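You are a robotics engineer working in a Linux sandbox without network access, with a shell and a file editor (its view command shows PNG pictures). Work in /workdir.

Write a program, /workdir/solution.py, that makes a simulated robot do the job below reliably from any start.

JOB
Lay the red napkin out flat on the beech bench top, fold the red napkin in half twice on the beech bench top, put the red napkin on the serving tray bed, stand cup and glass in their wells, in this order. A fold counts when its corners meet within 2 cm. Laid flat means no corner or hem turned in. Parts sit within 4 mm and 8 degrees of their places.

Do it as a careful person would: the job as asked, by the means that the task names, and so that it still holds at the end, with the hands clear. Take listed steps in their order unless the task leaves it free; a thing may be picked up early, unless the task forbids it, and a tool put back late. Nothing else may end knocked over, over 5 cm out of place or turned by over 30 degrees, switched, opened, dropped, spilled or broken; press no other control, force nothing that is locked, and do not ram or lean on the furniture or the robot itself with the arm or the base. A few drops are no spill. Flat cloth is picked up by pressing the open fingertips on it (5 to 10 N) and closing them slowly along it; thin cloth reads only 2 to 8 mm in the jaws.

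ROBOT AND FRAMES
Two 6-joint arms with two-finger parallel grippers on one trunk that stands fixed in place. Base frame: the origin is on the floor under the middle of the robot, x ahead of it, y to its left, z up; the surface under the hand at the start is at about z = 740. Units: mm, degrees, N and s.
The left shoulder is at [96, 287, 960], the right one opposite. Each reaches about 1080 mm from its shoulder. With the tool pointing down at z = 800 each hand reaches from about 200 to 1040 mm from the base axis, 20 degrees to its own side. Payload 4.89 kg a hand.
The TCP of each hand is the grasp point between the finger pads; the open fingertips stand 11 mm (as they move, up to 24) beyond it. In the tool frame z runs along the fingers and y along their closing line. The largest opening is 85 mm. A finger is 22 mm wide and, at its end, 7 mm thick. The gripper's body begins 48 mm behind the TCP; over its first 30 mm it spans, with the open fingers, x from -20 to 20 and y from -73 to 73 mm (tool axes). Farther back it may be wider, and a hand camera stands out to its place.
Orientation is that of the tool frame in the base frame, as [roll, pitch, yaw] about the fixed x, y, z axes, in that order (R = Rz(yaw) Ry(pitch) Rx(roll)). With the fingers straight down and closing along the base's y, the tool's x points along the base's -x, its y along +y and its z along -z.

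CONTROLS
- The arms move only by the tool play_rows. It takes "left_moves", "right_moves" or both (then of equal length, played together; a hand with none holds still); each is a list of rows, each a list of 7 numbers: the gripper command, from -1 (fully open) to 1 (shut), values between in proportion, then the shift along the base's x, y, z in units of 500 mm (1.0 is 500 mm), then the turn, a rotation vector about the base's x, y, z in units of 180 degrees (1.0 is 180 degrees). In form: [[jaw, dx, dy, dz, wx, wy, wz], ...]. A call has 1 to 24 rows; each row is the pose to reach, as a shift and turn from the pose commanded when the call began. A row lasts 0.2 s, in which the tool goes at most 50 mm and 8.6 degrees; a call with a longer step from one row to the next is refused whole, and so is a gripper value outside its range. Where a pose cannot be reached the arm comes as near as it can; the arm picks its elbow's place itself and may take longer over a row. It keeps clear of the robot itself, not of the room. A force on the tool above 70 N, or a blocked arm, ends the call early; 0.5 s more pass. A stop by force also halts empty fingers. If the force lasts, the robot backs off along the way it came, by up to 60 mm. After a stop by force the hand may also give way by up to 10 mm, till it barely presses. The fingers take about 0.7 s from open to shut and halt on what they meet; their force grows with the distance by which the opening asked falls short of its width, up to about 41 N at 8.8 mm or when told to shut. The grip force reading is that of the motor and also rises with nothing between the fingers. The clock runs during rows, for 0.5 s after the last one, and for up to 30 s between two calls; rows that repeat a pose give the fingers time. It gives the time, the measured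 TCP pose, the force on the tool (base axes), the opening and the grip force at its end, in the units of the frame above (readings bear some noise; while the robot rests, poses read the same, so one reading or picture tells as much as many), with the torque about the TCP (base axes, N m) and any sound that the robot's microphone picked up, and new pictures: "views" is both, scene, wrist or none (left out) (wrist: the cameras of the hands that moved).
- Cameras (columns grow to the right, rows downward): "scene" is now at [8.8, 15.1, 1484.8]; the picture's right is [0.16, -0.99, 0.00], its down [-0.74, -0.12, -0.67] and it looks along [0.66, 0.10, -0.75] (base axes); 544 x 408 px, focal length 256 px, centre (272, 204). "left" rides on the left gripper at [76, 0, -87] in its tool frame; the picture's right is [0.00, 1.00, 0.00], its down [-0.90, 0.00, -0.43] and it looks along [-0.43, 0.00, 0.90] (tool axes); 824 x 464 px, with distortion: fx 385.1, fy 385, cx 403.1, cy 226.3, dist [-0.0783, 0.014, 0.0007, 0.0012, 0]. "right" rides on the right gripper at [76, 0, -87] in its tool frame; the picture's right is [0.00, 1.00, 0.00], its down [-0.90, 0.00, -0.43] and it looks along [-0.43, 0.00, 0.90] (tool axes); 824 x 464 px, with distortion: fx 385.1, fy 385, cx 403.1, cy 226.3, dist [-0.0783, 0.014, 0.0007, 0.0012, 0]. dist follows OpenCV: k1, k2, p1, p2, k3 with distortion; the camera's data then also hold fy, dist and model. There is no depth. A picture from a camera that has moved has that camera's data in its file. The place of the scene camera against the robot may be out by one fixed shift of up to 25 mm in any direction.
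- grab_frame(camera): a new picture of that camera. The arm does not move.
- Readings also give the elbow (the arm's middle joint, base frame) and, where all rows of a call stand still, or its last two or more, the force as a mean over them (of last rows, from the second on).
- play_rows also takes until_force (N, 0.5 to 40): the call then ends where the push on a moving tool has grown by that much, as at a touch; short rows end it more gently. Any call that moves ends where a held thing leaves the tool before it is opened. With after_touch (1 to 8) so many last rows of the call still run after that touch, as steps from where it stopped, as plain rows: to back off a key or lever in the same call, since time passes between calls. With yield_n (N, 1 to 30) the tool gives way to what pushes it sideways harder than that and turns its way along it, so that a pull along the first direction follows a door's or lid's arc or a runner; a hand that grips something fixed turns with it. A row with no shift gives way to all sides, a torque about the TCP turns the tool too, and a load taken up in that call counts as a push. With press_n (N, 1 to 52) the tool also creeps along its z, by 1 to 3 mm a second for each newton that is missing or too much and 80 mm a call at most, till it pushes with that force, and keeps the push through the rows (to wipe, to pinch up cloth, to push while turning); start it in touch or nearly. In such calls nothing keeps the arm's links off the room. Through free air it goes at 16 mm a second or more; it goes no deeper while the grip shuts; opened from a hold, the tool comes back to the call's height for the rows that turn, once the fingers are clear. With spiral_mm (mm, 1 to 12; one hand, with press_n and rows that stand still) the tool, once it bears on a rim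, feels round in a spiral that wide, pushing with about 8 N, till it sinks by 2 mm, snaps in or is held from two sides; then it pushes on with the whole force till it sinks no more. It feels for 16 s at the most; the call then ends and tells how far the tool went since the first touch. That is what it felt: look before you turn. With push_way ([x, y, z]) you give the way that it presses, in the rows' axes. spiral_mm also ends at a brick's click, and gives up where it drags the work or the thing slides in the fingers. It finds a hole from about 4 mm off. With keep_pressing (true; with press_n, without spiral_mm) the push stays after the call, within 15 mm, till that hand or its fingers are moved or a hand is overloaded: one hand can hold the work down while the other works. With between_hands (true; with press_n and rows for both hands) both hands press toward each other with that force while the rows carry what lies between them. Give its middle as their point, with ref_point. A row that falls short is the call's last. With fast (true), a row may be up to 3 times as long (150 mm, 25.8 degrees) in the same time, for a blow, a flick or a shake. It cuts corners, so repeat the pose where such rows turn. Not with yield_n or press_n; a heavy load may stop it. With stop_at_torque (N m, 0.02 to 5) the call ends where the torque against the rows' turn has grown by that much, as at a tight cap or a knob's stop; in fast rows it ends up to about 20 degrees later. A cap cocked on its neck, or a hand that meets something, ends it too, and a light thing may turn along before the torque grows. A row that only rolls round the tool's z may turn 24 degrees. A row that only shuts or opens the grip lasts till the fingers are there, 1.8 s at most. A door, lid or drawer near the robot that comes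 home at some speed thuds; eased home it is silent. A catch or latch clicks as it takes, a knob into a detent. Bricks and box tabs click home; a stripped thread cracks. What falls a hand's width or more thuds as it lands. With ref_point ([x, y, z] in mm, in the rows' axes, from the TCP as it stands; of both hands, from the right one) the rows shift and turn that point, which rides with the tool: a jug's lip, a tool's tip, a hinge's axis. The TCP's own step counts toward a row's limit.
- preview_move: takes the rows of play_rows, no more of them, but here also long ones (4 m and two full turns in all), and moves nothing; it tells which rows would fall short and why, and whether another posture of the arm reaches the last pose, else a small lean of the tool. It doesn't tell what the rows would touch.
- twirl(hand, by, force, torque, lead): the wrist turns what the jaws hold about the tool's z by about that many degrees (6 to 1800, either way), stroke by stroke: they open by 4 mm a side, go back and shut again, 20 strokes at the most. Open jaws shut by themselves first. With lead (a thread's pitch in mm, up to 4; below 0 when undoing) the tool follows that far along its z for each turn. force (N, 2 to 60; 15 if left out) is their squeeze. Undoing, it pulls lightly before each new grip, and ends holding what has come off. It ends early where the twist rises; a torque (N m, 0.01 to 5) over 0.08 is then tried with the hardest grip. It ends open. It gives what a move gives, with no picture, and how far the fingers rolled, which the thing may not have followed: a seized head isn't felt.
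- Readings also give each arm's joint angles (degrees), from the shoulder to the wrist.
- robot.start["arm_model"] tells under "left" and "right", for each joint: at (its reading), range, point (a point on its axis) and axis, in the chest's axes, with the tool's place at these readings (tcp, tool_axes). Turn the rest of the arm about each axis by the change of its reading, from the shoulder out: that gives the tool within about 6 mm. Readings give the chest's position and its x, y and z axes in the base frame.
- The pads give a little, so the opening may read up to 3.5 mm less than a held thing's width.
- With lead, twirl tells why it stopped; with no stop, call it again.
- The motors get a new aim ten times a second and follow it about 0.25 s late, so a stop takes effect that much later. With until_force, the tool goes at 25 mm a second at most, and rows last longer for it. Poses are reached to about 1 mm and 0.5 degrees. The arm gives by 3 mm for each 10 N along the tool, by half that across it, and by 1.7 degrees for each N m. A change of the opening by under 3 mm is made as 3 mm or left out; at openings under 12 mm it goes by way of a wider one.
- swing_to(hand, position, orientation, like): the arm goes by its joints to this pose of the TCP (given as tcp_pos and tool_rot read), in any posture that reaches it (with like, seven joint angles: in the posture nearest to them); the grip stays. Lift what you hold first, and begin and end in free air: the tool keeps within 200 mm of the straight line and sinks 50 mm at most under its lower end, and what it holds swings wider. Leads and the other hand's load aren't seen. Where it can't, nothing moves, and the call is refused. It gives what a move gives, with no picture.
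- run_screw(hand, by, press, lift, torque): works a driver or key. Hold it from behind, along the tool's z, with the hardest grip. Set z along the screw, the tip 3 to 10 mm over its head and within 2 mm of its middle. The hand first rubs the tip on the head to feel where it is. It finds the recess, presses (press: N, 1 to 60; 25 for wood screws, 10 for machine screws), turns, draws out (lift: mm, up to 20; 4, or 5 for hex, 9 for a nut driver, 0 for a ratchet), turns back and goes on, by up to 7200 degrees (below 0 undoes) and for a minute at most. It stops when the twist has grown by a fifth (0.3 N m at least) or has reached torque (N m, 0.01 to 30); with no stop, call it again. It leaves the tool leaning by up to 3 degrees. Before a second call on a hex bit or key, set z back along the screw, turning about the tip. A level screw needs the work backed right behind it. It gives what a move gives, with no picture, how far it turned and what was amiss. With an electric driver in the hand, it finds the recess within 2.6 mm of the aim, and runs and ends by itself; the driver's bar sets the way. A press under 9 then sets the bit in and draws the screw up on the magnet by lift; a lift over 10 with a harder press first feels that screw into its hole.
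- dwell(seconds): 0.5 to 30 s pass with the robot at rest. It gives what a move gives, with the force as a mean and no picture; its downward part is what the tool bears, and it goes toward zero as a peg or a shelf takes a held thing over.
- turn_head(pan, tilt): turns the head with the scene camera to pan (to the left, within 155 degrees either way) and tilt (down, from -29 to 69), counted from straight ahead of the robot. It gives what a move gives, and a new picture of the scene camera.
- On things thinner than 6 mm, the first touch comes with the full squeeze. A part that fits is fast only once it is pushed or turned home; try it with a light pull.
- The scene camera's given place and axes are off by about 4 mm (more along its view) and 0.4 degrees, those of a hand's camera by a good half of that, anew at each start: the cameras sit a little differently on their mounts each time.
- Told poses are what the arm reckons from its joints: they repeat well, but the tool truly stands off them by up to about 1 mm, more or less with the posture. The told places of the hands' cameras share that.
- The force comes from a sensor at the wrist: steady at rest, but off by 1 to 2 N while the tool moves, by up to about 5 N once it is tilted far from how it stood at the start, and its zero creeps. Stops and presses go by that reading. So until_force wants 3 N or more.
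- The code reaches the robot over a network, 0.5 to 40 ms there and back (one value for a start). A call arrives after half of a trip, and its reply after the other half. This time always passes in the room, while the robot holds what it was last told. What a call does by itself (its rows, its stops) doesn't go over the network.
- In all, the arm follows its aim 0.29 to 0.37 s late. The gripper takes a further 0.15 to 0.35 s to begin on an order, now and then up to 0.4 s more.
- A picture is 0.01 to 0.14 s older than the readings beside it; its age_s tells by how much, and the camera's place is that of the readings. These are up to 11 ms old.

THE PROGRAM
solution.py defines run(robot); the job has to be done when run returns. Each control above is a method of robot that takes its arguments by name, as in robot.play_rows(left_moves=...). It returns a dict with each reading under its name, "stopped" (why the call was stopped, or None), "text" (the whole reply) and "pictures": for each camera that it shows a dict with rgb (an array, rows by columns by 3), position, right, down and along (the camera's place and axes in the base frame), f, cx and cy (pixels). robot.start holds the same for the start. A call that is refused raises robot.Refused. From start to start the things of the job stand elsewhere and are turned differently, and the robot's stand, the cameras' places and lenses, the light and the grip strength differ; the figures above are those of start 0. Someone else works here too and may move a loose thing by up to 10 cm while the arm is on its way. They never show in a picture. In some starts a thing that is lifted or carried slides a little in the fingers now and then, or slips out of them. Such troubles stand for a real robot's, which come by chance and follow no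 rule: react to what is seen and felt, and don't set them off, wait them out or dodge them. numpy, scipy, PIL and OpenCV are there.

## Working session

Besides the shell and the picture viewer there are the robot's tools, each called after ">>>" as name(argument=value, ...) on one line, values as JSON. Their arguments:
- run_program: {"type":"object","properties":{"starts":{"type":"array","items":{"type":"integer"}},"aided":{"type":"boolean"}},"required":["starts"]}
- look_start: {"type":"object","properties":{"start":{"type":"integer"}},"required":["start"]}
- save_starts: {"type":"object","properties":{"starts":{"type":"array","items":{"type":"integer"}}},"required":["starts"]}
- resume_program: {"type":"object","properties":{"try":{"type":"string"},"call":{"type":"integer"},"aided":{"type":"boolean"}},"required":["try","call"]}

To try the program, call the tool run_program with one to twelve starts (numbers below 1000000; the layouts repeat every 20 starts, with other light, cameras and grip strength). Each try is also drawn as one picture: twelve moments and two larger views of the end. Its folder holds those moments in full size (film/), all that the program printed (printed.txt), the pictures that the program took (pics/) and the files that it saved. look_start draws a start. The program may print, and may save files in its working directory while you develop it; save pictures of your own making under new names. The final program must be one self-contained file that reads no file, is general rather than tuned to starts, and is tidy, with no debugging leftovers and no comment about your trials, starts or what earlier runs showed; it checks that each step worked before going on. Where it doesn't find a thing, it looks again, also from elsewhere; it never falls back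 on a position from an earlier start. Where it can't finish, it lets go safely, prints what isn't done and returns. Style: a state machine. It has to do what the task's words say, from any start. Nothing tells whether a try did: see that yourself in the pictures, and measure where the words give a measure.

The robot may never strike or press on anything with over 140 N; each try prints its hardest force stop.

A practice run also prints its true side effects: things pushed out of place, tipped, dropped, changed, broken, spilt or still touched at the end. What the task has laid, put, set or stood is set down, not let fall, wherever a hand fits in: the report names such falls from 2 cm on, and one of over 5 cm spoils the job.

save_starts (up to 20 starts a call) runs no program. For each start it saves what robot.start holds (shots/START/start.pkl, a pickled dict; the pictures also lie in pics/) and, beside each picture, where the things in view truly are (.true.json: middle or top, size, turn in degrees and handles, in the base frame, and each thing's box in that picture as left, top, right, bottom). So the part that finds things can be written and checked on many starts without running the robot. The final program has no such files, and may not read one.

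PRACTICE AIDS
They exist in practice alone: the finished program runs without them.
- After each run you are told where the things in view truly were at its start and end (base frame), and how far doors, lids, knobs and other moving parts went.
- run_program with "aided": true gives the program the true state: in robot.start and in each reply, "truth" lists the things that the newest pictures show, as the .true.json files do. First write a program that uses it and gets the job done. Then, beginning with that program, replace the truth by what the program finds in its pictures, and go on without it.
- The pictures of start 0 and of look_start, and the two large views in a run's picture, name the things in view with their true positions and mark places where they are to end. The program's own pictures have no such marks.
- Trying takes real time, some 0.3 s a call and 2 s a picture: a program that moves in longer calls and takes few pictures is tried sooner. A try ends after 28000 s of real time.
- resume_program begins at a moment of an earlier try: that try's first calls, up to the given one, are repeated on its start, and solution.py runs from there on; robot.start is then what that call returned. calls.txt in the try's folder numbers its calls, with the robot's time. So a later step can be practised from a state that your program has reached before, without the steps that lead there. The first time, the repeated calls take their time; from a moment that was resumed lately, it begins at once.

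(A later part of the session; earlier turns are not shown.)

```bash
cd /workdir/dev; cat fb.py; for s in 2004 2005 2007 2009 2013 2001 2012 2016 2002 2003 2015 2008; do echo == $s; grep -E "^(variant|T flat|T laid|T FOLD1|fold1|T corner|T both|T near|T down|T spine|T freed|T FOLD2|  drift|pinched)" ../runs/110_start$s/log.txt | cut -c1-230; done
```

```text
# fb.py run [starts]: corner errors per stage in the strip's own axes (u along, v across, z), relative to L1
import sys,glob,re,numpy as np
from scipy.spatial.distance import pdist
run=sys.argv[1]; TAGS=__import__('os').environ.get('TAGS','down,freed,FOLD2,towgrip,released,SERVED').split(',')
def U(v): return v/np.linalg.norm(v)
for d in sorted(glob.glob(f'/workdir/runs/{run}_start*'),key=lambda d:int(d.split('start')[1])):
    s=d.split('start')[1]
    if len(sys.argv)>2 and s not in sys.argv[2:]: continue
    L=None; quad=None; tow=None
    for l in open(d+'/log.txt'):
        w=l.split()
        if w[0]=='variant': print('---',s,{k:v for k,v in eval(l[8:]).items() if k not in('limit','setbacks','stop','recall','layout','mount','vessels','at')})
        if w[0]=='SETBACK': print('   !',l[8:90].strip())
        if l.startswith('tow '): tow=float(w[-1])
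        if l.startswith('pre-turn'): pre=float(w[-1]); ax=ax@np.array([[np.cos(np.radians(pre)),np.sin(np.radians(pre))],[-np.sin(np.radians(pre)),np.cos(np.radians(pre))]])
        if not l.startswith('T ') or '[[' not in l: continue
        oc=np.array(eval(l[l.index('[['):l.index(']]')+2]),float); tag=w[1]
        if tag=='flat': flat=oc; L=None; first=None; print('  flat t',w[3],'sides',np.linalg.norm(oc[:,:2]-np.roll(oc[:,:2],-1,0),axis=1).round(),'diag',round(np.linalg.norm(oc[0]-oc[2])-np.linalg.norm(oc[1]-oc[3])),'z',oc[:,2]-740,end=' ')
        if tag=='FOLD1':
            f1=oc
            if first is None:
                first=oc; D=np.linalg.norm(oc[:,None]-oc,axis=-1)+999*np.eye(4); mate=D.argmin(1)
                top=[0,1] if mate[0]==3 else [0,3]
                if (oc[top,1]-oc[mate[top],1]).sum()>0: top=list(mate[top])
                print('F1 top-bottom',[(oc[t]-oc[mate[t]]).astype(int).tolist() for t in sorted(top,key=lambda t:oc[t,1])])
        if tag=='corner':
            near,far=sorted(top,key=lambda t:f1[t,0]); L=[mate[far],far,near,mate[near]]
            al=U((f1[far]+f1[mate[far]]-f1[near]-f1[mate[near]])[:2]); ac=np.array([-al[1],al[0]]); ac*=np.sign(ac[0]); ax=np.array([al,ac]); turned=False
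        if tag=='towed':
            c,sn=np.cos(np.radians(tow)),np.sin(np.radians(tow)); ax=ax@np.array([[c,sn],[-sn,c]])
        if tag in TAGS and L is not None:
            o=oc[L[0]]; f=lambda k:'(%3.0f,%3.0f,%3.0f)'%(*(ax@(oc[L[k]]-o)[:2]),oc[L[k],2]-o[2])
            print(f'   {tag:9} z{o[2]-740:3.0f}',f(1),f(2),f(3),'max %.0f xy %.0f'%(pdist(oc).max(),pdist(oc[:,:2]).max()))
== 2004
variant {'recall': 1, 'nosweep': 1, 'limit': 280, 'stop': 'check_second_fold', 'OVERHANG': 49}
pinched t 118.5 | l [671.0, 87.5, 742.9, -83.5, -0.1, -0.0] F[-1.4, 0.4, 6.2] gap 2.9 ff 8.9 | r [693.2, -103.6, 740.9, 96.3, 0.1, -0.1] F[0.8, -0.5, 6.5] gap 6.8 ff 33.3
pinched t 157.2 | l [575.2, 124.0, 741.7, -84.2, 0.3, -0.1] F[0.7, 0.8, 5.8] gap 2.4 ff 5.4 | r [601.5, -140.1, 740.2, 95.3, 0.4, -0.1] F[-0.6, -0.6, 8.9] gap 1.9 ff 9.9
T flat t 197.3 [[791, 184, 741], [436, 183, 741], [443, -171, 741], [800, -162, 741]] open 1.0 top 749.0 pairs [346.1 354.1 501.5]
pinched t 215.7 | l [772.9, 12.8, 742.0, -178.8, 0.6, -0.3] F[0.1, -0.4, 6.9] gap 1.9 ff 18.1 | r [452.2, 7.3, 740.6, 0.8, 0.4, 0.0] F[0.9, -0.9, 6.8] gap 2.4 ff 8.6
T laid t 230.0 [[512, 185, 742], [505, -171, 743], [507, -175, 743], [508, 181, 742]] open 0.52 top 754.0 pairs [  4.5   5.7 360. ]
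fold1 lengths [364.6 356.6] widths [175. 179.] skew 4.6 share 0.515 blunt [1.1 6.5 6.7 1.4] dents [4.3 3.6 2.9 6.5] corners [[505.0, 189.0], [680.0, 179.0], [500.0, -176.0], [679.0, -178.0]] overhang -71 slant -90
T FOLD1 t 236.0 [[512, 185, 742], [505, -171, 743], [507, -175, 743], [508, 181, 742]] open 0.52 top 754.0 pairs [  4.5   5.7 360. ]
fold1 lengths [363.4 355.4] widths [174.8 178.3] skew 6.0 share 0.492 blunt [0.9 0.1 5.4 1.5] dents [-5.5  3.5  3.   6.1] corners [[386.0, 65.0], [478.0, 214.0], [704.0, -110.0], [791.0, 45.0]] overhang 48 slant -29
T FOLD1 t 254.2 [[395, 68, 731], [704, -106, 743], [708, -107, 743], [401, 63, 721]] open 0.52 top 754.0 pairs [  4.1  12.7 358.8]
pinched t 266.7 | l [488.1, 194.4, 839.3, -28.5, -0.0, -0.0] F[-0.2, -0.3, -0.1] gap 66.0 ff 0.1 | r [410.3, 79.3, 745.5, 170.5, 7.5, 44.3] F[0.0, -0.1, -0.7] gap 1.9 ff 42.9
T corner t 266.7 [[403, 57, 770], [704, -106, 743], [708, -106, 743], [404, 58, 768]] open 0.51 top 773.0 pairs [  2.4   4.  346.9]
pinched t 275.7 | l [487.3, 191.8, 742.8, -28.5, 0.0, -0.4] F[-2.3, -7.2, 5.4] gap 2.4 ff 42.8 | r [417.5, 93.4, 754.6, 171.2, 7.1, 44.6] F[3.5, 6.6, -1.9] gap 1.9 ff 42.7
T both t 275.7 [[411, 70, 779], [700, -93, 744], [705, -94, 745], [411, 72, 777]] open 0.48 top 782.0 pairs [  2.8   5.2 339.1]
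T near t 284.4 [[670, -77, 810], [697, -92, 743], [703, -93, 743], [676, -77, 807]] open 0.26 top 810.0 pairs [ 6.1  6.7 76.4]
  drift [-7.8  6.5]
T down t 285.9 [[690, -85, 781], [698, -92, 742], [703, -93, 741], [697, -86, 778]] open 0.26 top 781.0 pairs [ 5.2  7.7 42.8]
T spine t 290.4 [[688, -89, 781], [697, -93, 742], [702, -94, 741], [694, -90, 778]] open 0.26 top 781.0 pairs [ 5.2  6.8 42.7]
T freed t 299.8 [[677, -99, 750], [696, -93, 741], [702, -94, 741], [684, -102, 746]] open 0.27 top 775.0 pairs [ 6.1  8.6 27. ]
T FOLD2 t 306.1 [[677, -99, 744], [697, -93, 741], [702, -94, 741], [690, -105, 741]] open 0.27 top 775.0 pairs [ 5.1 13.9 25.7]
== 2005
variant {'recall': 1, 'nosweep': 1, 'limit': 280, 'stop': 'check_second_fold', 'OVERHANG': 49}
pinched t 100.3 | l [707.4, -100.9, 742.3, -12.1, 5.9, -1.3] F[0.7, 1.2, 5.8] gap 1.7 ff 42.8 | r [895.8, -142.5, 742.5, 167.4, -5.4, 1.4] F[0.3, -1.3, 7.4] gap 2.0 ff 15.2
pinched t 139.5 | l [532.2, 116.1, 740.8, -86.0, 0.3, -0.3] F[0.2, 0.0, 7.1] gap 2.3 ff 5.8 | r [550.7, -151.6, 741.1, 93.9, 0.2, 0.2] F[0.9, -0.9, 7.0] gap 2.3 ff 7.0
T flat t 179.7 [[751, 140, 741], [401, 141, 741], [406, -210, 741], [763, -206, 741]] open 0.98 top 748.0 pairs [346.2 350.  501.5]
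pinched t 199.3 | l [413.5, -32.6, 741.3, -0.3, -0.0, -0.5] F[-0.5, -1.2, 7.2] gap 2.3 ff 7.8 | r [736.9, -31.8, 741.4, 179.7, 0.4, -0.0] F[0.2, -0.9, 6.2] gap 2.3 ff 6.8
T laid t 212.5 [[461, -227, 741], [458, 129, 741], [458, 136, 741], [459, -221, 742]] open 0.53 top 756.0 pairs [  6.4   7.  363. ]
fold1 lengths [368.2 359. ] widths [177.5 175.9] skew -5.2 share 0.52 blunt [3.6 3.5 5.5 4.3] dents [ 2.9 -0.6  6.5 10.7] corners [[454.0, 137.0], [632.0, 140.0], [459.0, -231.0], [635.0, -219.0]] overhang -68 slant -89
T FOLD1 t 218.4 [[461, -227, 741], [458, 129, 741], [458, 136, 741], [459, -221, 742]] open 0.53 top 756.0 pairs [  6.4   7.  363. ]
fold1 lengths [368.6 351.8] widths [177.7 176.5] skew -5.7 share 0.496 blunt [3.7 0.3 5.5 5. ] dents [-5.3 -2.2  5.6 14.6] corners [[340.0, 68.0], [431.0, 221.0], [661.0, -114.0], [736.0, 47.0]] overhang 46 slant -30
T FOLD1 t 236.1 [[659, -110, 741], [355, 66, 726], [348, 70, 727], [653, -109, 742]] open 0.52 top 757.0 pairs [  6.2   8.1 359.6]
pinched t 248.9 | l [440.0, 202.1, 839.6, -29.6, -0.3, 0.1] F[-0.4, 0.3, 0.2] gap 66.4 ff 0.1 | r [362.4, 83.9, 745.9, 171.3, 6.8, 44.8] F[-1.6, -3.2, 1.2] gap 2.0 ff 43.2
T corner t 248.9 [[659, -110, 741], [361, 63, 766], [354, 63, 768], [653, -109, 742]] open 0.51 top 772.0 pairs [  6.2   7.3 351.7]
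pinched t 261.7 | l [438.8, 200.1, 741.8, -29.4, 0.0, -0.6] F[-4.4, -8.1, 6.0] gap 4.9 ff 10.8 | r [369.9, 98.2, 754.8, 171.1, 7.2, 44.7] F[3.4, 5.1, -0.7] gap 2.0 ff 43.0
T both t 261.7 [[653, -108, 741], [368, 77, 775], [362, 77, 777], [646, -107, 741]] open 0.5 top 781.0 pairs [  6.3   7.1 346.7]
T near t 270.5 [[654, -108, 741], [632, -75, 804], [630, -76, 806], [645, -107, 742]] open 0.27 top 806.0 pairs [ 3.   9.1 76.3]
  drift [-6.4  1.9]
T down t 272.1 [[654, -109, 741], [656, -90, 776], [654, -91, 777], [646, -107, 742]] open 0.25 top 792.0 pairs [ 2.4  8.3 40.2]
T spine t 277.9 [[654, -109, 741], [655, -96, 775], [652, -96, 777], [646, -108, 742]] open 0.26 top 786.0 pairs [ 3.6  8.1 38.3]
T freed t 287.0 [[654, -109, 741], [642, -109, 745], [655, -109, 741], [645, -108, 741]] open 0.26 top 786.0 pairs [ 1.   5.1 13.6]
T FOLD2 t 292.9 [[654, -109, 741], [640, -110, 744], [655, -109, 741], [646, -108, 741]] open 0.26 top 786.0 pairs [ 1.   7.  15.3]
== 2007
variant {'recall': 1, 'nosweep': 1, 'limit': 280, 'stop': 'check_second_fold', 'OVERHANG': 44}
pinched t 88.1 | l [652.5, -50.5, 743.0, -13.1, 6.3, -1.6] F[0.0, -0.4, 7.7] gap 7.6 ff 38.4 | r [830.9, -92.6, 742.7, 166.7, -5.6, 1.7] F[-1.2, 0.6, 7.3] gap 6.8 ff 37.4
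pinched t 126.1 | l [499.8, 133.2, 740.9, -83.5, 0.4, 0.0] F[-1.0, 0.8, 7.7] gap 2.0 ff 12.8 | r [530.3, -128.2, 741.0, 96.7, 0.4, -0.1] F[0.3, -0.1, 6.8] gap 2.0 ff 10.0
T flat t 166.2 [[729, 174, 747], [378, 175, 741], [384, -175, 741], [742, -174, 741]] open 0.98 top 748.0 pairs [348.3 350.1 504.3]
pinched t 180.9 | l [394.1, 3.4, 740.9, 0.1, 0.3, -0.3] F[0.7, -0.8, 6.7] gap 2.0 ff 16.2 | r [715.6, 2.5, 741.3, 179.8, 0.5, 0.1] F[-0.5, 0.0, 6.8] gap 2.0 ff 7.7
T laid t 194.9 [[414, -189, 741], [405, 169, 741], [406, 176, 741], [408, -182, 744]] open 0.52 top 757.0 pairs [  7.1   9.7 365.1]
fold1 lengths [363.7 357.5] widths [176.1 169.2] skew -9.2 share 0.506 blunt [3.6 7.7 8.4 4.7] dents [1.5 5.7 7.  3.7] corners [[405.0, 175.0], [582.0, 180.0], [408.0, -189.0], [577.0, -177.0]] overhang -71 slant -90
T FOLD1 t 200.8 [[414, -189, 741], [405, 169, 741], [406, 176, 741], [408, -182, 744]] open 0.52 top 757.0 pairs [  7.1   9.7 365.1]
fold1 lengths [364.1 357.3] widths [176.4 170.1] skew -9.7 share 0.485 blunt [4.  0.5 7.7 8.9] dents [-4.   1.3  5.1  6.8] corners [[291.0, 60.0], [368.0, 219.0], [613.0, -109.0], [682.0, 48.0]] overhang 43 slant -28
T FOLD1 t 218.4 [[614, -104, 741], [303, 58, 720], [296, 62, 721], [605, -105, 744]] open 0.52 top 757.0 pairs [  8.1   9.5 359.3]
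pinched t 230.4 | l [378.5, 199.5, 840.4, -28.0, 0.0, 0.1] F[0.5, 0.5, -0.2] gap 66.0 ff 0.0 | r [309.7, 77.1, 745.4, 170.7, 7.4, 44.6] F[1.6, 0.9, 1.6] gap 2.0 ff 42.4
T corner t 230.4 [[614, -103, 741], [305, 56, 766], [297, 57, 767], [606, -105, 745]] open 0.51 top 770.0 pairs [  8.1   9.2 356. ]
pinched t 243.2 | l [377.6, 197.7, 742.1, -28.0, -0.3, -0.3] F[-3.5, -5.4, 7.0] gap 6.4 ff 7.3 | r [317.5, 90.6, 754.7, 171.2, 6.9, 44.4] F[4.1, 6.1, -1.4] gap 2.0 ff 42.7
T both t 243.2 [[611, -102, 741], [313, 70, 776], [305, 71, 776], [602, -104, 744]] open 0.5 top 779.0 pairs [  8.1   9.7 353.3]
T near t 251.8 [[610, -102, 741], [586, -73, 804], [586, -75, 804], [600, -104, 743]] open 0.26 top 804.0 pairs [ 2.  10.4 73.4]
  drift [-4.8 -2.6]
T down t 253.3 [[612, -103, 741], [612, -92, 776], [612, -94, 776], [601, -105, 742]] open 0.24 top 776.0 pairs [ 2.  11.2 38. ]
T spine t 257.6 [[610, -108, 741], [611, -96, 776], [611, -98, 776], [599, -109, 741]] open 0.25 top 777.0 pairs [ 2.  11.  39.2]
T freed t 266.8 [[609, -108, 741], [608, -116, 752], [607, -106, 747], [598, -110, 741]] open 0.25 top 767.0 pairs [ 6.6 11.2 16. ]
T FOLD2 t 272.6 [[609, -108, 741], [607, -117, 744], [607, -107, 744], [598, -110, 741]] open 0.25 top 767.0 pairs [ 3.7  9.7 11.8]
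== 2009
variant {'recall': 1, 'nosweep': 1, 'limit': 280, 'stop': 'check_second_fold', 'OVERHANG': 49}
pinched t 93.8 | l [665.7, -136.1, 743.2, -12.2, 6.2, -1.7] F[-0.1, -1.5, 7.4] gap 9.5 ff 24.6 | r [844.7, -173.4, 742.4, 167.5, -5.7, 1.4] F[-0.7, -1.0, 7.0] gap 8.7 ff 24.3
pinched t 134.1 | l [523.5, 140.1, 741.1, -88.6, 0.0, -0.3] F[0.9, -1.1, 4.8] gap 2.5 ff 3.7 | r [532.4, -122.0, 741.0, 91.4, 0.4, 0.0] F[0.8, 0.2, 7.0] gap 2.5 ff 5.3
T flat t 173.1 [[751, 183, 759], [402, 175, 741], [408, -179, 741], [768, -167, 741]] open 1.0 top 759.0 pairs [349.6 350.9 500.9]
pinched t 191.3 | l [739.5, 8.1, 741.3, -178.8, 0.1, 0.1] F[0.4, 0.7, 7.1] gap 2.8 ff 3.7 | r [413.9, 1.5, 741.1, 0.9, 0.7, 0.1] F[1.1, -1.4, 7.0] gap 2.0 ff 11.6
T laid t 204.9 [[407, 190, 752], [402, -166, 744], [402, -173, 744], [403, 184, 742]] open 0.52 top 755.0 pairs [  7.   12.3 363.1]
fold1 lengths [361.5 357.7] widths [179.4 180.4] skew 3.8 share 0.521 blunt [6.  4.9 2.7 2.2] dents [2.7 2.8 9.2 3. ] corners [[401.0, 189.0], [580.0, 181.0], [397.0, -173.0], [577.0, -177.0]] overhang -71 slant -91
T FOLD1 t 210.8 [[407, 190, 752], [402, -166, 744], [402, -173, 744], [403, 184, 742]] open 0.52 top 755.0 pairs [  7.   12.3 363.1]
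fold1 lengths [361.9 355.5] widths [179.  179.2] skew 3.6 share 0.495 blunt [3.3 0.2 5.6 1.4] dents [-5.4  2.9  3.6  8.4] corners [[281.0, 63.0], [373.0, 216.0], [599.0, -111.0], [685.0, 46.0]] overhang 49 slant -29
T FOLD1 t 228.9 [[287, 66, 724], [595, -104, 743], [602, -107, 744], [306, 62, 706]] open 0.52 top 755.0 pairs [  7.7  26.5 359.9]
pinched t 241.5 | l [382.8, 197.2, 840.5, -29.0, 0.0, 0.2] F[0.5, 0.2, 0.5] gap 66.4 ff 0.0 | r [306.3, 76.6, 745.7, 171.0, 7.0, 44.2] F[-0.2, 0.2, 0.4] gap 2.0 ff 27.8
T corner t 241.5 [[291, 51, 773], [597, -103, 743], [604, -106, 744], [306, 67, 755]] open 0.51 top 776.0 pairs [  7.7  28.4 351.4]
pinched t 254.3 | l [383.4, 197.0, 742.3, -28.9, -0.0, -0.4] F[-0.6, -2.7, 6.1] gap 6.7 ff 5.9 | r [313.0, 89.5, 755.2, 171.0, 7.1, 44.3] F[1.2, 2.1, 0.0] gap 2.0 ff 27.8
T both t 254.3 [[297, 64, 782], [594, -102, 744], [601, -105, 744], [312, 80, 765]] open 0.5 top 786.0 pairs [  7.6  27.7 349.9]
T near t 262.9 [[563, -79, 813], [599, -103, 743], [606, -106, 744], [575, -65, 793]] open 0.26 top 813.0 pairs [ 7.7 27.2 85.7]
  drift [-1.4 -7.8]
T down t 264.8 [[590, -103, 784], [600, -104, 743], [607, -107, 742], [602, -90, 764]] open 0.25 top 786.0 pairs [ 7.7 25.3 45.5]
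T spine t 269.2 [[589, -105, 784], [600, -105, 742], [607, -107, 741], [601, -92, 764]] open 0.26 top 785.0 pairs [ 7.3 25.6 46.7]
T freed t 278.4 [[585, -114, 760], [600, -105, 742], [607, -107, 741], [599, -101, 762]] open 0.26 top 777.0 pairs [ 7.3 19.2 29.9]
T FOLD2 t 284.3 [[581, -117, 745], [600, -105, 742], [607, -107, 741], [601, -108, 750]] open 0.27 top 777.0 pairs [ 7.3  8.6 28.1]
== 2013
variant {'recall': 1, 'nosweep': 1, 'limit': 280, 'stop': 'check_second_fold', 'OVERHANG': 49}
pinched t 97.3 | l [682.7, -131.5, 742.9, -26.8, 5.4, -3.2] F[-0.2, -0.1, 6.3] gap 8.3 ff 34.7 | r [853.5, -215.5, 741.9, 153.6, -5.0, 2.8] F[0.1, 0.9, 6.9] gap 2.6 ff 8.4
pinched t 137.6 | l [515.8, 74.8, 741.2, -85.0, 0.3, 0.0] F[-1.3, 0.5, 8.0] gap 1.9 ff 8.8 | r [540.5, -187.5, 740.8, 95.2, 0.4, -0.1] F[0.4, 0.8, 6.5] gap 2.6 ff 6.9
T flat t 175.2 [[732, 118, 748], [378, 116, 741], [381, -237, 741], [739, -231, 741]] open 1.0 top 754.0 pairs [349.1 353.  500.7]
pinched t 193.3 | l [715.1, -54.6, 741.6, -179.2, 0.4, 0.1] F[-1.1, 1.8, 6.9] gap 2.6 ff 5.0 | r [387.1, -57.5, 741.0, 0.5, 0.4, 0.2] F[-2.7, -2.0, 15.6] gap 1.9 ff 35.3
T laid t 207.0 [[411, 148, 741], [409, -209, 743], [411, -216, 744], [407, 143, 741]] open 0.52 top 755.0 pairs [  6.4   7.3 364. ]
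fold1 lengths [368.  359.4] widths [178.1 182. ] skew 5.4 share 0.53 blunt [1.8 4.8 5.4 2.7] dents [2.8 1.6 2.5 9.2] corners [[408.0, 152.0], [586.0, 142.0], [405.0, -216.0], [587.0, -218.0]] overhang -74 slant -90
T FOLD1 t 213.1 [[411, 148, 741], [409, -209, 743], [411, -216, 744], [407, 143, 741]] open 0.52 top 755.0 pairs [  6.4   7.3 364. ]
< truncated lines 128-139 >
...45], [596, -97, 741], [606, -100, 741], [607, -112, 741]] open 0.26 top 766.0 pairs [10.  10.4 20.5]
== 2001
variant {'recall': 1, 'nosweep': 1, 'limit': 280, 'stop': 'check_second_fold', 'OVERHANG': 49}
pinched t 141.6 | l [620.8, -123.6, 743.4, -16.1, 5.9, -2.2] F[-2.1, -1.2, 6.8] gap 7.9 ff 10.1 | r [809.2, -178.3, 742.6, 164.1, -5.7, 1.5] F[0.2, 0.6, 7.2] gap 10.1 ff 20.5
pinched t 181.0 | l [489.7, 2.4, 741.2, -83.1, 0.2, -0.5] F[-1.0, 0.8, 7.6] gap 2.3 ff 5.1 | r [521.9, -263.3, 741.3, 97.0, 0.0, -0.1] F[0.9, 0.5, 7.0] gap 2.3 ff 6.7
T flat t 199.2 [[715, 81, 741], [375, -6, 743], [463, -340, 741], [803, -240, 741]] open 0.98 top 754.0 pairs [332.8 345.4 490.7]
pinched t 216.6 | l [736.0, -84.4, 741.5, -164.6, 0.4, -0.2] F[-1.3, 1.3, 6.3] gap 2.3 ff 5.8 | r [424.8, -168.6, 741.5, 15.1, 0.4, 0.1] F[0.3, -1.0, 10.1] gap 2.0 ff 21.6
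T laid t 230.1 [[361, 68, 741], [354, -286, 745], [358, -297, 745], [353, 59, 741]] open 0.52 top 755.0 pairs [ 11.7  12.  365. ]
fold1 lengths [369.6 355.8] widths [178.6 181.4] skew 5.2 share 0.524 blunt [2.4 7.9 7.3 2.2] dents [ 2.9  2.7  3.5 10.8] corners [[352.0, 72.0], [531.0, 60.0], [350.0, -298.0], [532.0, -296.0]] overhang -70 slant -90
T FOLD1 t 235.9 [[361, 68, 741], [354, -286, 745], [358, -297, 745], [353, 59, 741]] open 0.52 top 755.0 pairs [ 11.7  12.  365. ]
fold1 lengths [369.4 353.8] widths [178.1 179.8] skew 5.6 share 0.499 blunt [2.7 0.1 7.3 2.3] dents [-6.1  2.5  4.  10.9] corners [[233.0, 22.0], [330.0, 173.0], [557.0, -154.0], [641.0, 5.0]] overhang 49 slant -28
T FOLD1 t 253.9 [[250, 28, 721], [550, -146, 745], [562, -149, 744], [253, 17, 720]] open 0.52 top 755.0 pairs [ 11.4  12.4 359.4]
pinched t 265.7 | l [339.0, 153.8, 839.8, -28.2, -0.0, -0.1] F[-0.1, 0.7, -0.1] gap 66.1 ff 0.0 | r [258.4, 36.3, 745.0, 171.2, 6.2, 37.7] F[0.5, 0.9, 1.1] gap 2.0 ff 21.8
T corner t 265.7 [[250, 19, 770], [550, -146, 745], [562, -149, 744], [255, 17, 769]] open 0.51 top 774.0 pairs [  5.5  12.4 355.3]
pinched t 276.2 | l [340.2, 153.8, 741.8, -28.1, 0.3, -0.1] F[-1.2, -1.4, 4.5] gap 1.6 ff 22.1 | r [264.8, 48.8, 755.1, 171.1, 5.8, 37.6] F[0.4, 2.3, 0.8] gap 2.0 ff 21.7
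T both t 276.2 [[257, 31, 779], [547, -134, 745], [559, -137, 745], [262, 30, 779]] open 0.49 top 784.0 pairs [  5.1  12.4 347.3]
T near t 284.4 [[525, -118, 805], [562, -136, 745], [574, -137, 743], [526, -118, 805]] open 0.27 top 806.0 pairs [ 1.  12.2 81.3]
  drift [6.4 4.5]
T down t 285.9 [[560, -130, 776], [564, -138, 744], [575, -140, 742], [561, -129, 777]] open 0.27 top 778.0 pairs [ 1.7 11.4 39.3]
T spine t 290.2 [[559, -131, 776], [564, -138, 744], [575, -140, 741], [560, -131, 776]] open 0.27 top 778.0 pairs [ 1.  11.6 39.5]
T freed t 299.2 [[564, -142, 757], [564, -139, 742], [575, -140, 742], [558, -145, 762]] open 0.27 top 768.0 pairs [ 8.4 11.  26.7]
T FOLD2 t 305.1 [[560, -145, 743], [563, -139, 742], [575, -141, 741], [559, -149, 743]] open 0.28 top 768.0 pairs [ 4.1  6.8 18. ]
== 2012
variant {'recall': 1, 'nosweep': 1, 'limit': 280, 'stop': 'check_second_fold', 'OVERHANG': 44}
pinched t 116.9 | l [649.2, -59.5, 742.3, -83.3, 0.2, -0.3] F[1.7, -1.4, 8.1] gap 2.4 ff 29.6 | r [672.5, -249.3, 741.5, 97.1, 0.1, -0.2] F[-1.1, -0.1, 6.7] gap 9.7 ff 26.6
pinched t 156.2 | l [511.7, -2.9, 740.8, -86.5, 0.1, 0.1] F[0.0, -0.3, 7.5] gap 2.4 ff 8.2 | r [528.5, -264.3, 741.1, 93.6, 0.1, -0.2] F[-0.1, 0.4, 7.1] gap 2.0 ff 10.1
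T flat t 179.3 [[758, 51, 743], [408, 47, 752], [405, -296, 741], [760, -280, 741]] open 0.98 top 756.0 pairs [331.  343.2 495. ]
pinched t 195.0 | l [580.4, 33.3, 741.1, -89.4, 0.2, 0.0] F[-0.7, 0.1, 7.2] gap 2.4 ff 5.6 | r [584.0, -288.2, 741.1, 90.6, 0.2, -0.2] F[-1.7, -0.3, 7.6] gap 2.4 ff 4.8
T laid t 207.4 [[457, 67, 750], [457, 59, 748], [456, -291, 741], [453, -282, 742]] open 0.51 top 756.0 pairs [  8.2   9.5 358.1]
fold1 lengths [366.7 359.4] widths [178.4 179.8] skew -12.9 share 0.513 blunt [8.3 2.4 4.1 1.8] dents [ 5.2  5.8 10.4 10.7] corners [[456.0, -291.0], [634.0, -299.0], [454.0, 76.0], [634.0, 60.0]] overhang -70 slant 90
T FOLD1 t 213.4 [[457, 67, 750], [457, 59, 748], [456, -291, 741], [453, -282, 742]] open 0.51 top 756.0 pairs [  8.2   9.5 358.1]
fold1 lengths [366.  360.8] widths [178.1 179. ] skew -12.1 share 0.493 blunt [4.9 0.1 4.5 1.4] dents [ 3.9 -3.7 10.7  9.3] corners [[342.0, -120.0], [418.0, -281.0], [665.0, 54.0], [736.0, -111.0]] overhang 44 slant 28
T FOLD1 t 234.2 [[658, 47, 750], [651, 43, 748], [350, -120, 722], [354, -114, 725]] open 0.51 top 756.0 pairs [  7.8   8.3 351.5]
pinched t 250.9 | l [362.4, -137.3, 744.9, -171.1, 7.3, -44.4] F[1.3, -2.2, -0.3] gap 2.0 ff 30.2 | r [428.3, -262.4, 840.2, 28.3, -0.2, 0.4] F[0.3, 0.1, 0.2] gap 66.4 ff 0.1
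T corner t 250.9 [[659, 46, 750], [652, 43, 748], [354, -113, 771], [361, -112, 770]] open 0.51 top 774.0 pairs [  7.1   7.9 344.6]
pinched t 259.3 | l [368.5, -148.7, 755.3, -170.9, 6.9, -44.5] F[1.1, -3.2, -0.6] gap 2.0 ff 29.9 | r [428.4, -261.5, 741.8, 28.2, 0.2, 0.2] F[-2.8, 1.8, 10.4] gap 2.0 ff 29.6
T both t 259.3 [[656, 40, 750], [648, 36, 748], [360, -125, 781], [367, -123, 781]] open 0.5 top 784.0 pairs [  7.3   9.2 340.3]
T near t 267.9 [[660, 41, 750], [653, 38, 749], [631, 20, 809], [629, 18, 809]] open 0.26 top 809.0 pairs [ 2.8  7.7 70.5]
  drift [-2.2 -1.2]
T down t 269.6 [[661, 41, 750], [654, 38, 748], [659, 36, 780], [658, 33, 780]] open 0.26 top 780.0 pairs [ 3.2  7.9 32.6]
T spine t 274.9 [[661, 41, 750], [654, 38, 748], [659, 38, 780], [657, 35, 780]] open 0.27 top 780.0 pairs [ 3.6  7.9 32.4]
T freed t 284.1 [[663, 44, 741], [654, 40, 742], [663, 55, 741], [661, 54, 742]] open 0.27 top 762.0 pairs [ 2.4  9.9 17.5]
T FOLD2 t 290.2 [[663, 44, 741], [654, 40, 742], [663, 55, 741], [661, 54, 742]] open 0.27 top 761.0 pairs [ 2.4  9.9 17.5]
== 2016
variant {'recall': 1, 'nosweep': 1, 'limit': 280, 'stop': 'check_second_fold', 'OVERHANG': 44}
pinched t 148.1 | l [682.9, 41.8, 741.5, -85.3, 0.0, -0.1] F[-0.6, -1.0, 6.2] gap 2.5 ff 6.9 | r [696.7, -142.0, 741.7, 94.4, 0.4, -0.1] F[1.3, 0.0, 6.1] gap 2.5 ff 7.9
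pinched t 191.5 | l [581.0, 66.2, 740.6, -85.9, 0.3, 0.1] F[-1.3, 0.3, 7.1] gap 2.5 ff 9.2 | r [597.4, -172.3, 741.0, 94.0, 0.2, 0.1] F[0.0, -1.0, 6.6] gap 2.5 ff 7.6
T flat t 215.7 [[791, 139, 753], [449, 135, 745], [438, -209, 741], [792, -203, 741]] open 0.97 top 756.0 pairs [342.1 342.2 495.8]
pinched t 234.5 | l [776.3, -30.1, 741.0, -179.3, 0.1, -0.3] F[-0.1, -1.2, 6.6] gap 2.2 ff 28.8 | r [451.8, -33.2, 741.4, 0.6, 0.1, 0.0] F[-0.4, -1.1, 5.4] gap 2.2 ff 44.1
T laid t 247.8 [[518, 127, 752], [503, -222, 745], [504, -233, 746], [519, 123, 741]] open 0.52 top 757.0 pairs [ 11.1  11.7 360.3]
fold1 lengths [369.4 359.1] widths [170.3 178.7] skew 5.6 share 0.518 blunt [7.2 3.9 2.9 8.7] dents [0.7 3.2 6.7 5.6] corners [[518.0, 137.0], [688.0, 121.0], [502.0, -232.0], [681.0, -238.0]] overhang -84 slant -92
T FOLD1 t 253.7 [[518, 127, 752], [503, -222, 745], [504, -233, 746], [519, 123, 741]] open 0.52 top 757.0 pairs [ 11.1  11.7 360.3]
fold1 lengths [368.6 358.9] widths [169.8 177.2] skew 6.6 share 0.5 blunt [7.6 0.2 4.6 2.3] dents [-5.7 -0.2  3.8  4.5] corners [[391.0, 58.0], [481.0, 203.0], [715.0, -118.0], [800.0, 37.0]] overhang 43 slant -28
T FOLD1 t 272.1 [[398, 53, 744], [704, -112, 745], [714, -117, 746], [405, 54, 735]] open 0.52 top 756.0 pairs [ 11.2  11.4 358.8]
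pinched t 284.4 | l [491.6, 183.4, 839.8, -28.1, 0.0, -0.1] F[0.0, 0.1, -0.5] gap 65.9 ff 0.1 | r [410.3, 75.7, 745.4, 171.0, 7.1, 44.4] F[0.5, -1.1, 1.0] gap 1.1 ff 44.0
== 2002
variant {'recall': 1, 'nosweep': 1, 'limit': 280, 'stop': 'check_second_fold', 'OVERHANG': 44}
pinched t 141.3 | l [700.4, 80.4, 742.0, -88.0, 0.2, 0.0] F[-1.1, 0.0, 8.6] gap 2.8 ff 3.4 | r [706.6, -111.7, 741.5, 92.0, 0.0, 0.0] F[-0.9, -0.6, 6.1] gap 2.8 ff 4.8
pinched t 178.9 | l [552.2, 111.0, 741.4, -82.0, 0.3, -0.3] F[1.2, -0.2, 6.7] gap 2.4 ff 2.7 | r [590.3, -149.4, 741.2, 98.2, 0.5, 0.4] F[0.9, -0.4, 7.0] gap 2.0 ff 23.5
T flat t 220.2 [[787, 184, 752], [437, 178, 741], [443, -174, 744], [802, -164, 741]] open 0.99 top 754.0 pairs [348.5 350.2 500.2]
pinched t 238.0 | l [771.5, 11.0, 741.6, -178.3, 0.2, 0.1] F[1.4, 1.1, 7.2] gap 2.4 ff 4.6 | r [451.3, 3.1, 741.0, 1.2, 0.2, 0.0] F[-0.1, -1.4, 7.9] gap 2.4 ff 8.0
T laid t 252.1 [[509, 187, 747], [506, -168, 742], [508, -174, 741], [507, 184, 742]] open 0.52 top 754.0 pairs [  6.2   6.4 361.1]
fold1 lengths [352.3 360.9] widths [178.9 181.9] skew -1.3 share 0.523 blunt [1.8 2.2 6.8 2.3] dents [1.8 4.7 3.6 7.7] corners [[502.0, 178.0], [681.0, 183.0], [499.0, -174.0], [681.0, -178.0]] overhang -68 slant -90
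T FOLD1 t 258.1 [[509, 187, 747], [506, -168, 742], [508, -174, 741], [507, 184, 742]] open 0.52 top 754.0 pairs [  6.2   6.4 361.1]
fold1 lengths [353.2 359.7] widths [178.9 181.8] skew -2.2 share 0.495 blunt [2.4 0.2 8.3 1.6] dents [-4.   3.8  4.1  6.9] corners [[390.0, 63.0], [470.0, 223.0], [699.0, -106.0], [787.0, 53.0]] overhang 44 slant -29
T FOLD1 t 275.5 [[391, 70, 723], [698, -98, 742], [703, -100, 741], [404, 70, 709]] open 0.52 top 754.0 pairs [  5.5  19.1 355.8]
pinched t 287.6 | l [480.3, 204.3, 840.1, -28.6, -0.4, 0.2] F[-0.5, -0.4, 0.2] gap 66.4 ff 0.0 | r [409.9, 80.1, 745.0, 171.1, 7.0, 44.5] F[0.3, 0.1, -0.3] gap 2.0 ff 23.3
T corner t 287.6 [[392, 66, 763], [698, -98, 742], [704, -100, 741], [394, 68, 760]] open 0.52 top 769.0 pairs [  4.1   6.4 354.1]
== 2003
variant {'recall': 1, 'nosweep': 1, 'limit': 280, 'stop': 'check_second_fold', 'OVERHANG': 44}
pinched t 112.3 | l [639.6, -28.1, 742.1, -80.0, 0.2, -0.3] F[-0.5, 2.4, 6.5] gap 4.5 ff 13.2 | r [672.4, -214.7, 742.2, 100.1, 0.1, -0.1] F[0.9, 0.9, 8.2] gap 3.5 ff 4.6
pinched t 149.2 | l [526.5, 33.0, 740.7, -88.1, 0.3, -0.2] F[-0.7, -1.3, 7.1] gap 2.4 ff 7.1 | r [535.9, -225.4, 741.2, 92.3, 0.4, 0.5] F[1.1, 0.9, 7.2] gap 1.9 ff 7.8
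T flat t 186.9 [[764, 68, 748], [407, 68, 741], [409, -285, 741], [767, -274, 741]] open 1.0 top 757.0 pairs [342.1 353.  500.7]
pinched t 209.3 | l [741.1, -101.0, 740.8, -179.2, -0.1, -0.2] F[-2.0, 1.5, 7.5] gap 1.9 ff 43.9 | r [415.5, -105.5, 741.7, 0.8, 0.2, -0.1] F[0.6, 0.3, 1.6] gap 2.4 ff 5.8
T laid t 222.4 [[461, 91, 741], [452, -267, 743], [452, -274, 743], [456, 83, 741]] open 0.52 top 755.0 pairs [  7.    9.4 365.1]
fold1 lengths [371.7 359.9] widths [177.8 180.5] skew 5.3 share 0.528 blunt [7.  4.1 2.4 1.6] dents [0.4 3.1 9.5 7.1] corners [[455.0, 98.0], [633.0, 84.0], [448.0, -274.0], [628.0, -276.0]] overhang -73 slant -91
T FOLD1 t 228.3 [[461, 91, 741], [452, -267, 743], [452, -274, 743], [456, 83, 741]] open 0.52 top 755.0 pairs [  7.    9.4 365.1]
fold1 lengths [371.2 358.3] widths [177.3 179. ] skew 6.0 share 0.511 blunt [2.  1.  3.7 1.7] dents [-6.6  1.4  3.4  8. ] corners [[338.0, 61.0], [432.0, 212.0], [665.0, -115.0], [749.0, 43.0]] overhang 44 slant -28
T FOLD1 t 246.8 [[348, 62, 736], [661, -109, 743], [668, -112, 743], [354, 55, 731]] open 0.53 top 755.0 pairs [  7.6  10.5 364.3]
pinched t 259.0 | l [442.6, 192.5, 840.1, -27.9, 0.0, 0.2] F[-0.6, 0.1, 0.5] gap 65.9 ff 0.1 | r [358.5, 77.8, 745.5, 170.9, 7.2, 44.5] F[-0.8, 0.0, -1.1] gap 1.3 ff 43.9
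fold1 lengths [370.6 361.3] widths [177.4 179.3] skew 6.5 share 0.51 blunt [2.1 0.  4.5 1.5] dents [-5.7  1.4  3.4  5.9] corners [[336.0, 56.0], [428.0, 209.0], [665.0, -115.0], [749.0, 44.0]] overhang 46 slant -27
T FOLD1 t 267.7 [[355, 48, 739], [661, -109, 743], [667, -112, 743], [359, 51, 725]] open 0.52 top 755.0 pairs [  6.7  14.9 350.7]
pinched t 279.3 | l [438.1, 190.0, 840.5, -27.2, -0.0, 0.1] F[-0.5, -0.1, 0.0] gap 65.9 ff 0.1 | r [357.5, 72.0, 745.5, 171.2, 6.7, 44.1] F[-0.7, 0.3, 0.0] gap 1.6 ff 44.0
== 2015
variant {'recall': 1, 'nosweep': 1, 'limit': 280, 'stop': 'check_second_fold', 'OVERHANG': 49}
pinched t 97.1 | l [697.8, -125.3, 743.0, -26.6, 5.4, -2.9] F[-0.4, -1.1, 6.7] gap 4.3 ff 6.1 | r [868.0, -209.4, 742.9, 153.0, -4.7, 2.7] F[-1.7, -0.1, 7.0] gap 2.9 ff 3.7
pinched t 135.2 | l [497.0, 27.5, 741.2, -82.5, 0.2, 0.2] F[-1.2, 0.9, 6.6] gap 2.4 ff 9.8 | r [529.3, -207.9, 741.3, 97.9, 0.4, -0.1] F[0.9, 0.4, 7.3] gap 2.4 ff 7.6
pinched t 176.9 | l [667.1, -240.3, 741.0, -178.1, 0.2, -0.1] F[0.4, 0.9, 5.3] gap 2.4 ff 7.6 | r [394.1, -248.7, 741.0, 2.0, 0.1, 0.0] F[-8.1, 0.2, 32.1] gap 2.4 ff 3.9
T flat t 200.5 [[443, 83, 747], [442, -272, 741], [793, -272, 741], [792, 75, 741]] open 0.96 top 757.0 pairs [347.  349.1 498.6]
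pinched t 215.9 | l [614.7, 62.9, 741.5, -91.2, 0.2, -0.2] F[-0.8, 1.2, 6.2] gap 2.4 ff 5.2 | r [608.9, -262.8, 741.4, 88.9, 0.2, -0.1] F[-2.2, 0.0, 6.7] gap 2.4 ff 5.2
T laid t 228.1 [[408, 141, 748], [423, -215, 744], [392, -211, 746], [408, 147, 745]] open 0.54 top 755.0 pairs [  6.7  31.3 362.3]
fold1 lengths [361.6 360. ] widths [179.2 191.5] skew 6.1 share 0.549 blunt [2.5 2.  1.3 3.6] dents [ 5.8 -1.5  2.5  8.4] corners [[407.0, 150.0], [586.0, 140.0], [394.0, -211.0], [585.0, -220.0]] overhang -73 slant -91
T FOLD1 t 234.0 [[408, 141, 748], [423, -215, 744], [392, -211, 746], [408, 147, 745]] open 0.54 top 755.0 pairs [  6.7  31.3 362.3]
pinched t 250.1 | l [439.6, 114.2, 742.0, -91.7, 0.2, -0.2] F[0.0, 0.2, 2.1] gap 1.9 ff 31.6 | r [430.0, -176.4, 742.0, 88.3, 0.2, -0.0] F[-0.5, 0.6, 2.3] gap 10.1 ff 31.4
T flat t 273.5 [[834, 67, 742], [805, -279, 754], [454, -259, 749], [484, 93, 750]] open 0.99 top 754.0 pairs [347.4 351.1 500.7]
pinched t 288.3 | l [471.1, -81.9, 741.3, -4.0, 0.1, -0.4] F[-0.4, -1.7, 5.8] gap 1.9 ff 13.0 | r [800.6, -102.8, 741.7, 176.1, 0.5, 0.1] F[0.4, -0.1, 8.2] gap 2.4 ff 5.4
T laid t 303.7 [[404, -230, 741], [406, -219, 754], [406, 133, 748], [402, 126, 741]] open 0.51 top 756.0 pairs [ 10.7  17.1 363.1]
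== 2008
variant {'recall': 1, 'nosweep': 1, 'limit': 280, 'stop': 'check_second_fold', 'OVERHANG': 44}
pinched t 108.7 | l [648.7, -246.6, 743.2, -4.2, 5.9, -0.6] F[-1.1, 0.4, 7.8] gap 3.5 ff 41.9 | r [828.5, -259.7, 742.9, -4.4, -5.5, 0.7] F[0.4, 0.7, 7.6] gap 1.9 ff 12.7
pinched t 151.1 | l [490.5, -192.0, 741.9, -73.1, -0.0, -0.2] F[1.7, -0.5, 6.0] gap 2.9 ff 14.4 | r [554.4, -403.0, 741.3, 107.0, 0.2, 0.1] F[-0.7, 0.2, 8.1] gap 1.9 ff 14.2
pinched t 184.0 | l [625.0, -132.2, 741.8, -75.1, 0.3, -0.0] F[-1.3, -1.4, 7.0] gap 3.2 ff 42.4 | r [679.9, -335.9, 741.3, 105.0, 0.3, -0.3] F[-0.8, 0.4, 6.9] gap 1.9 ff 41.9
pinched t 220.6 | l [466.9, -144.6, 741.6, -91.0, 0.3, -0.0] F[-1.5, 0.3, 7.7] gap 2.6 ff 9.2 | r [461.1, -368.7, 741.6, 89.0, 0.1, -0.2] F[0.1, 0.6, 0.0] gap 1.9 ff 11.5
T flat t 261.4 [[698, -40, 741], [372, -57, 761], [353, -385, 742], [706, -389, 741]] open 0.97 top 763.0 pairs [327.1 329.1 487.9]
pinched t 276.9 | l [527.6, -61.4, 741.5, -88.5, 0.3, -0.3] F[-1.1, -1.5, 6.6] gap 2.6 ff 10.8 | r [533.5, -378.0, 741.3, 91.2, 0.2, 0.0] F[-1.1, 0.9, 7.8] gap 1.9 ff 16.0
T laid t 289.6 [[356, 6, 753], [377, -13, 761], [353, -347, 742], [350, -348, 742]] open 0.5 top 761.0 pairs [  3.2  29.4 354.2]
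```

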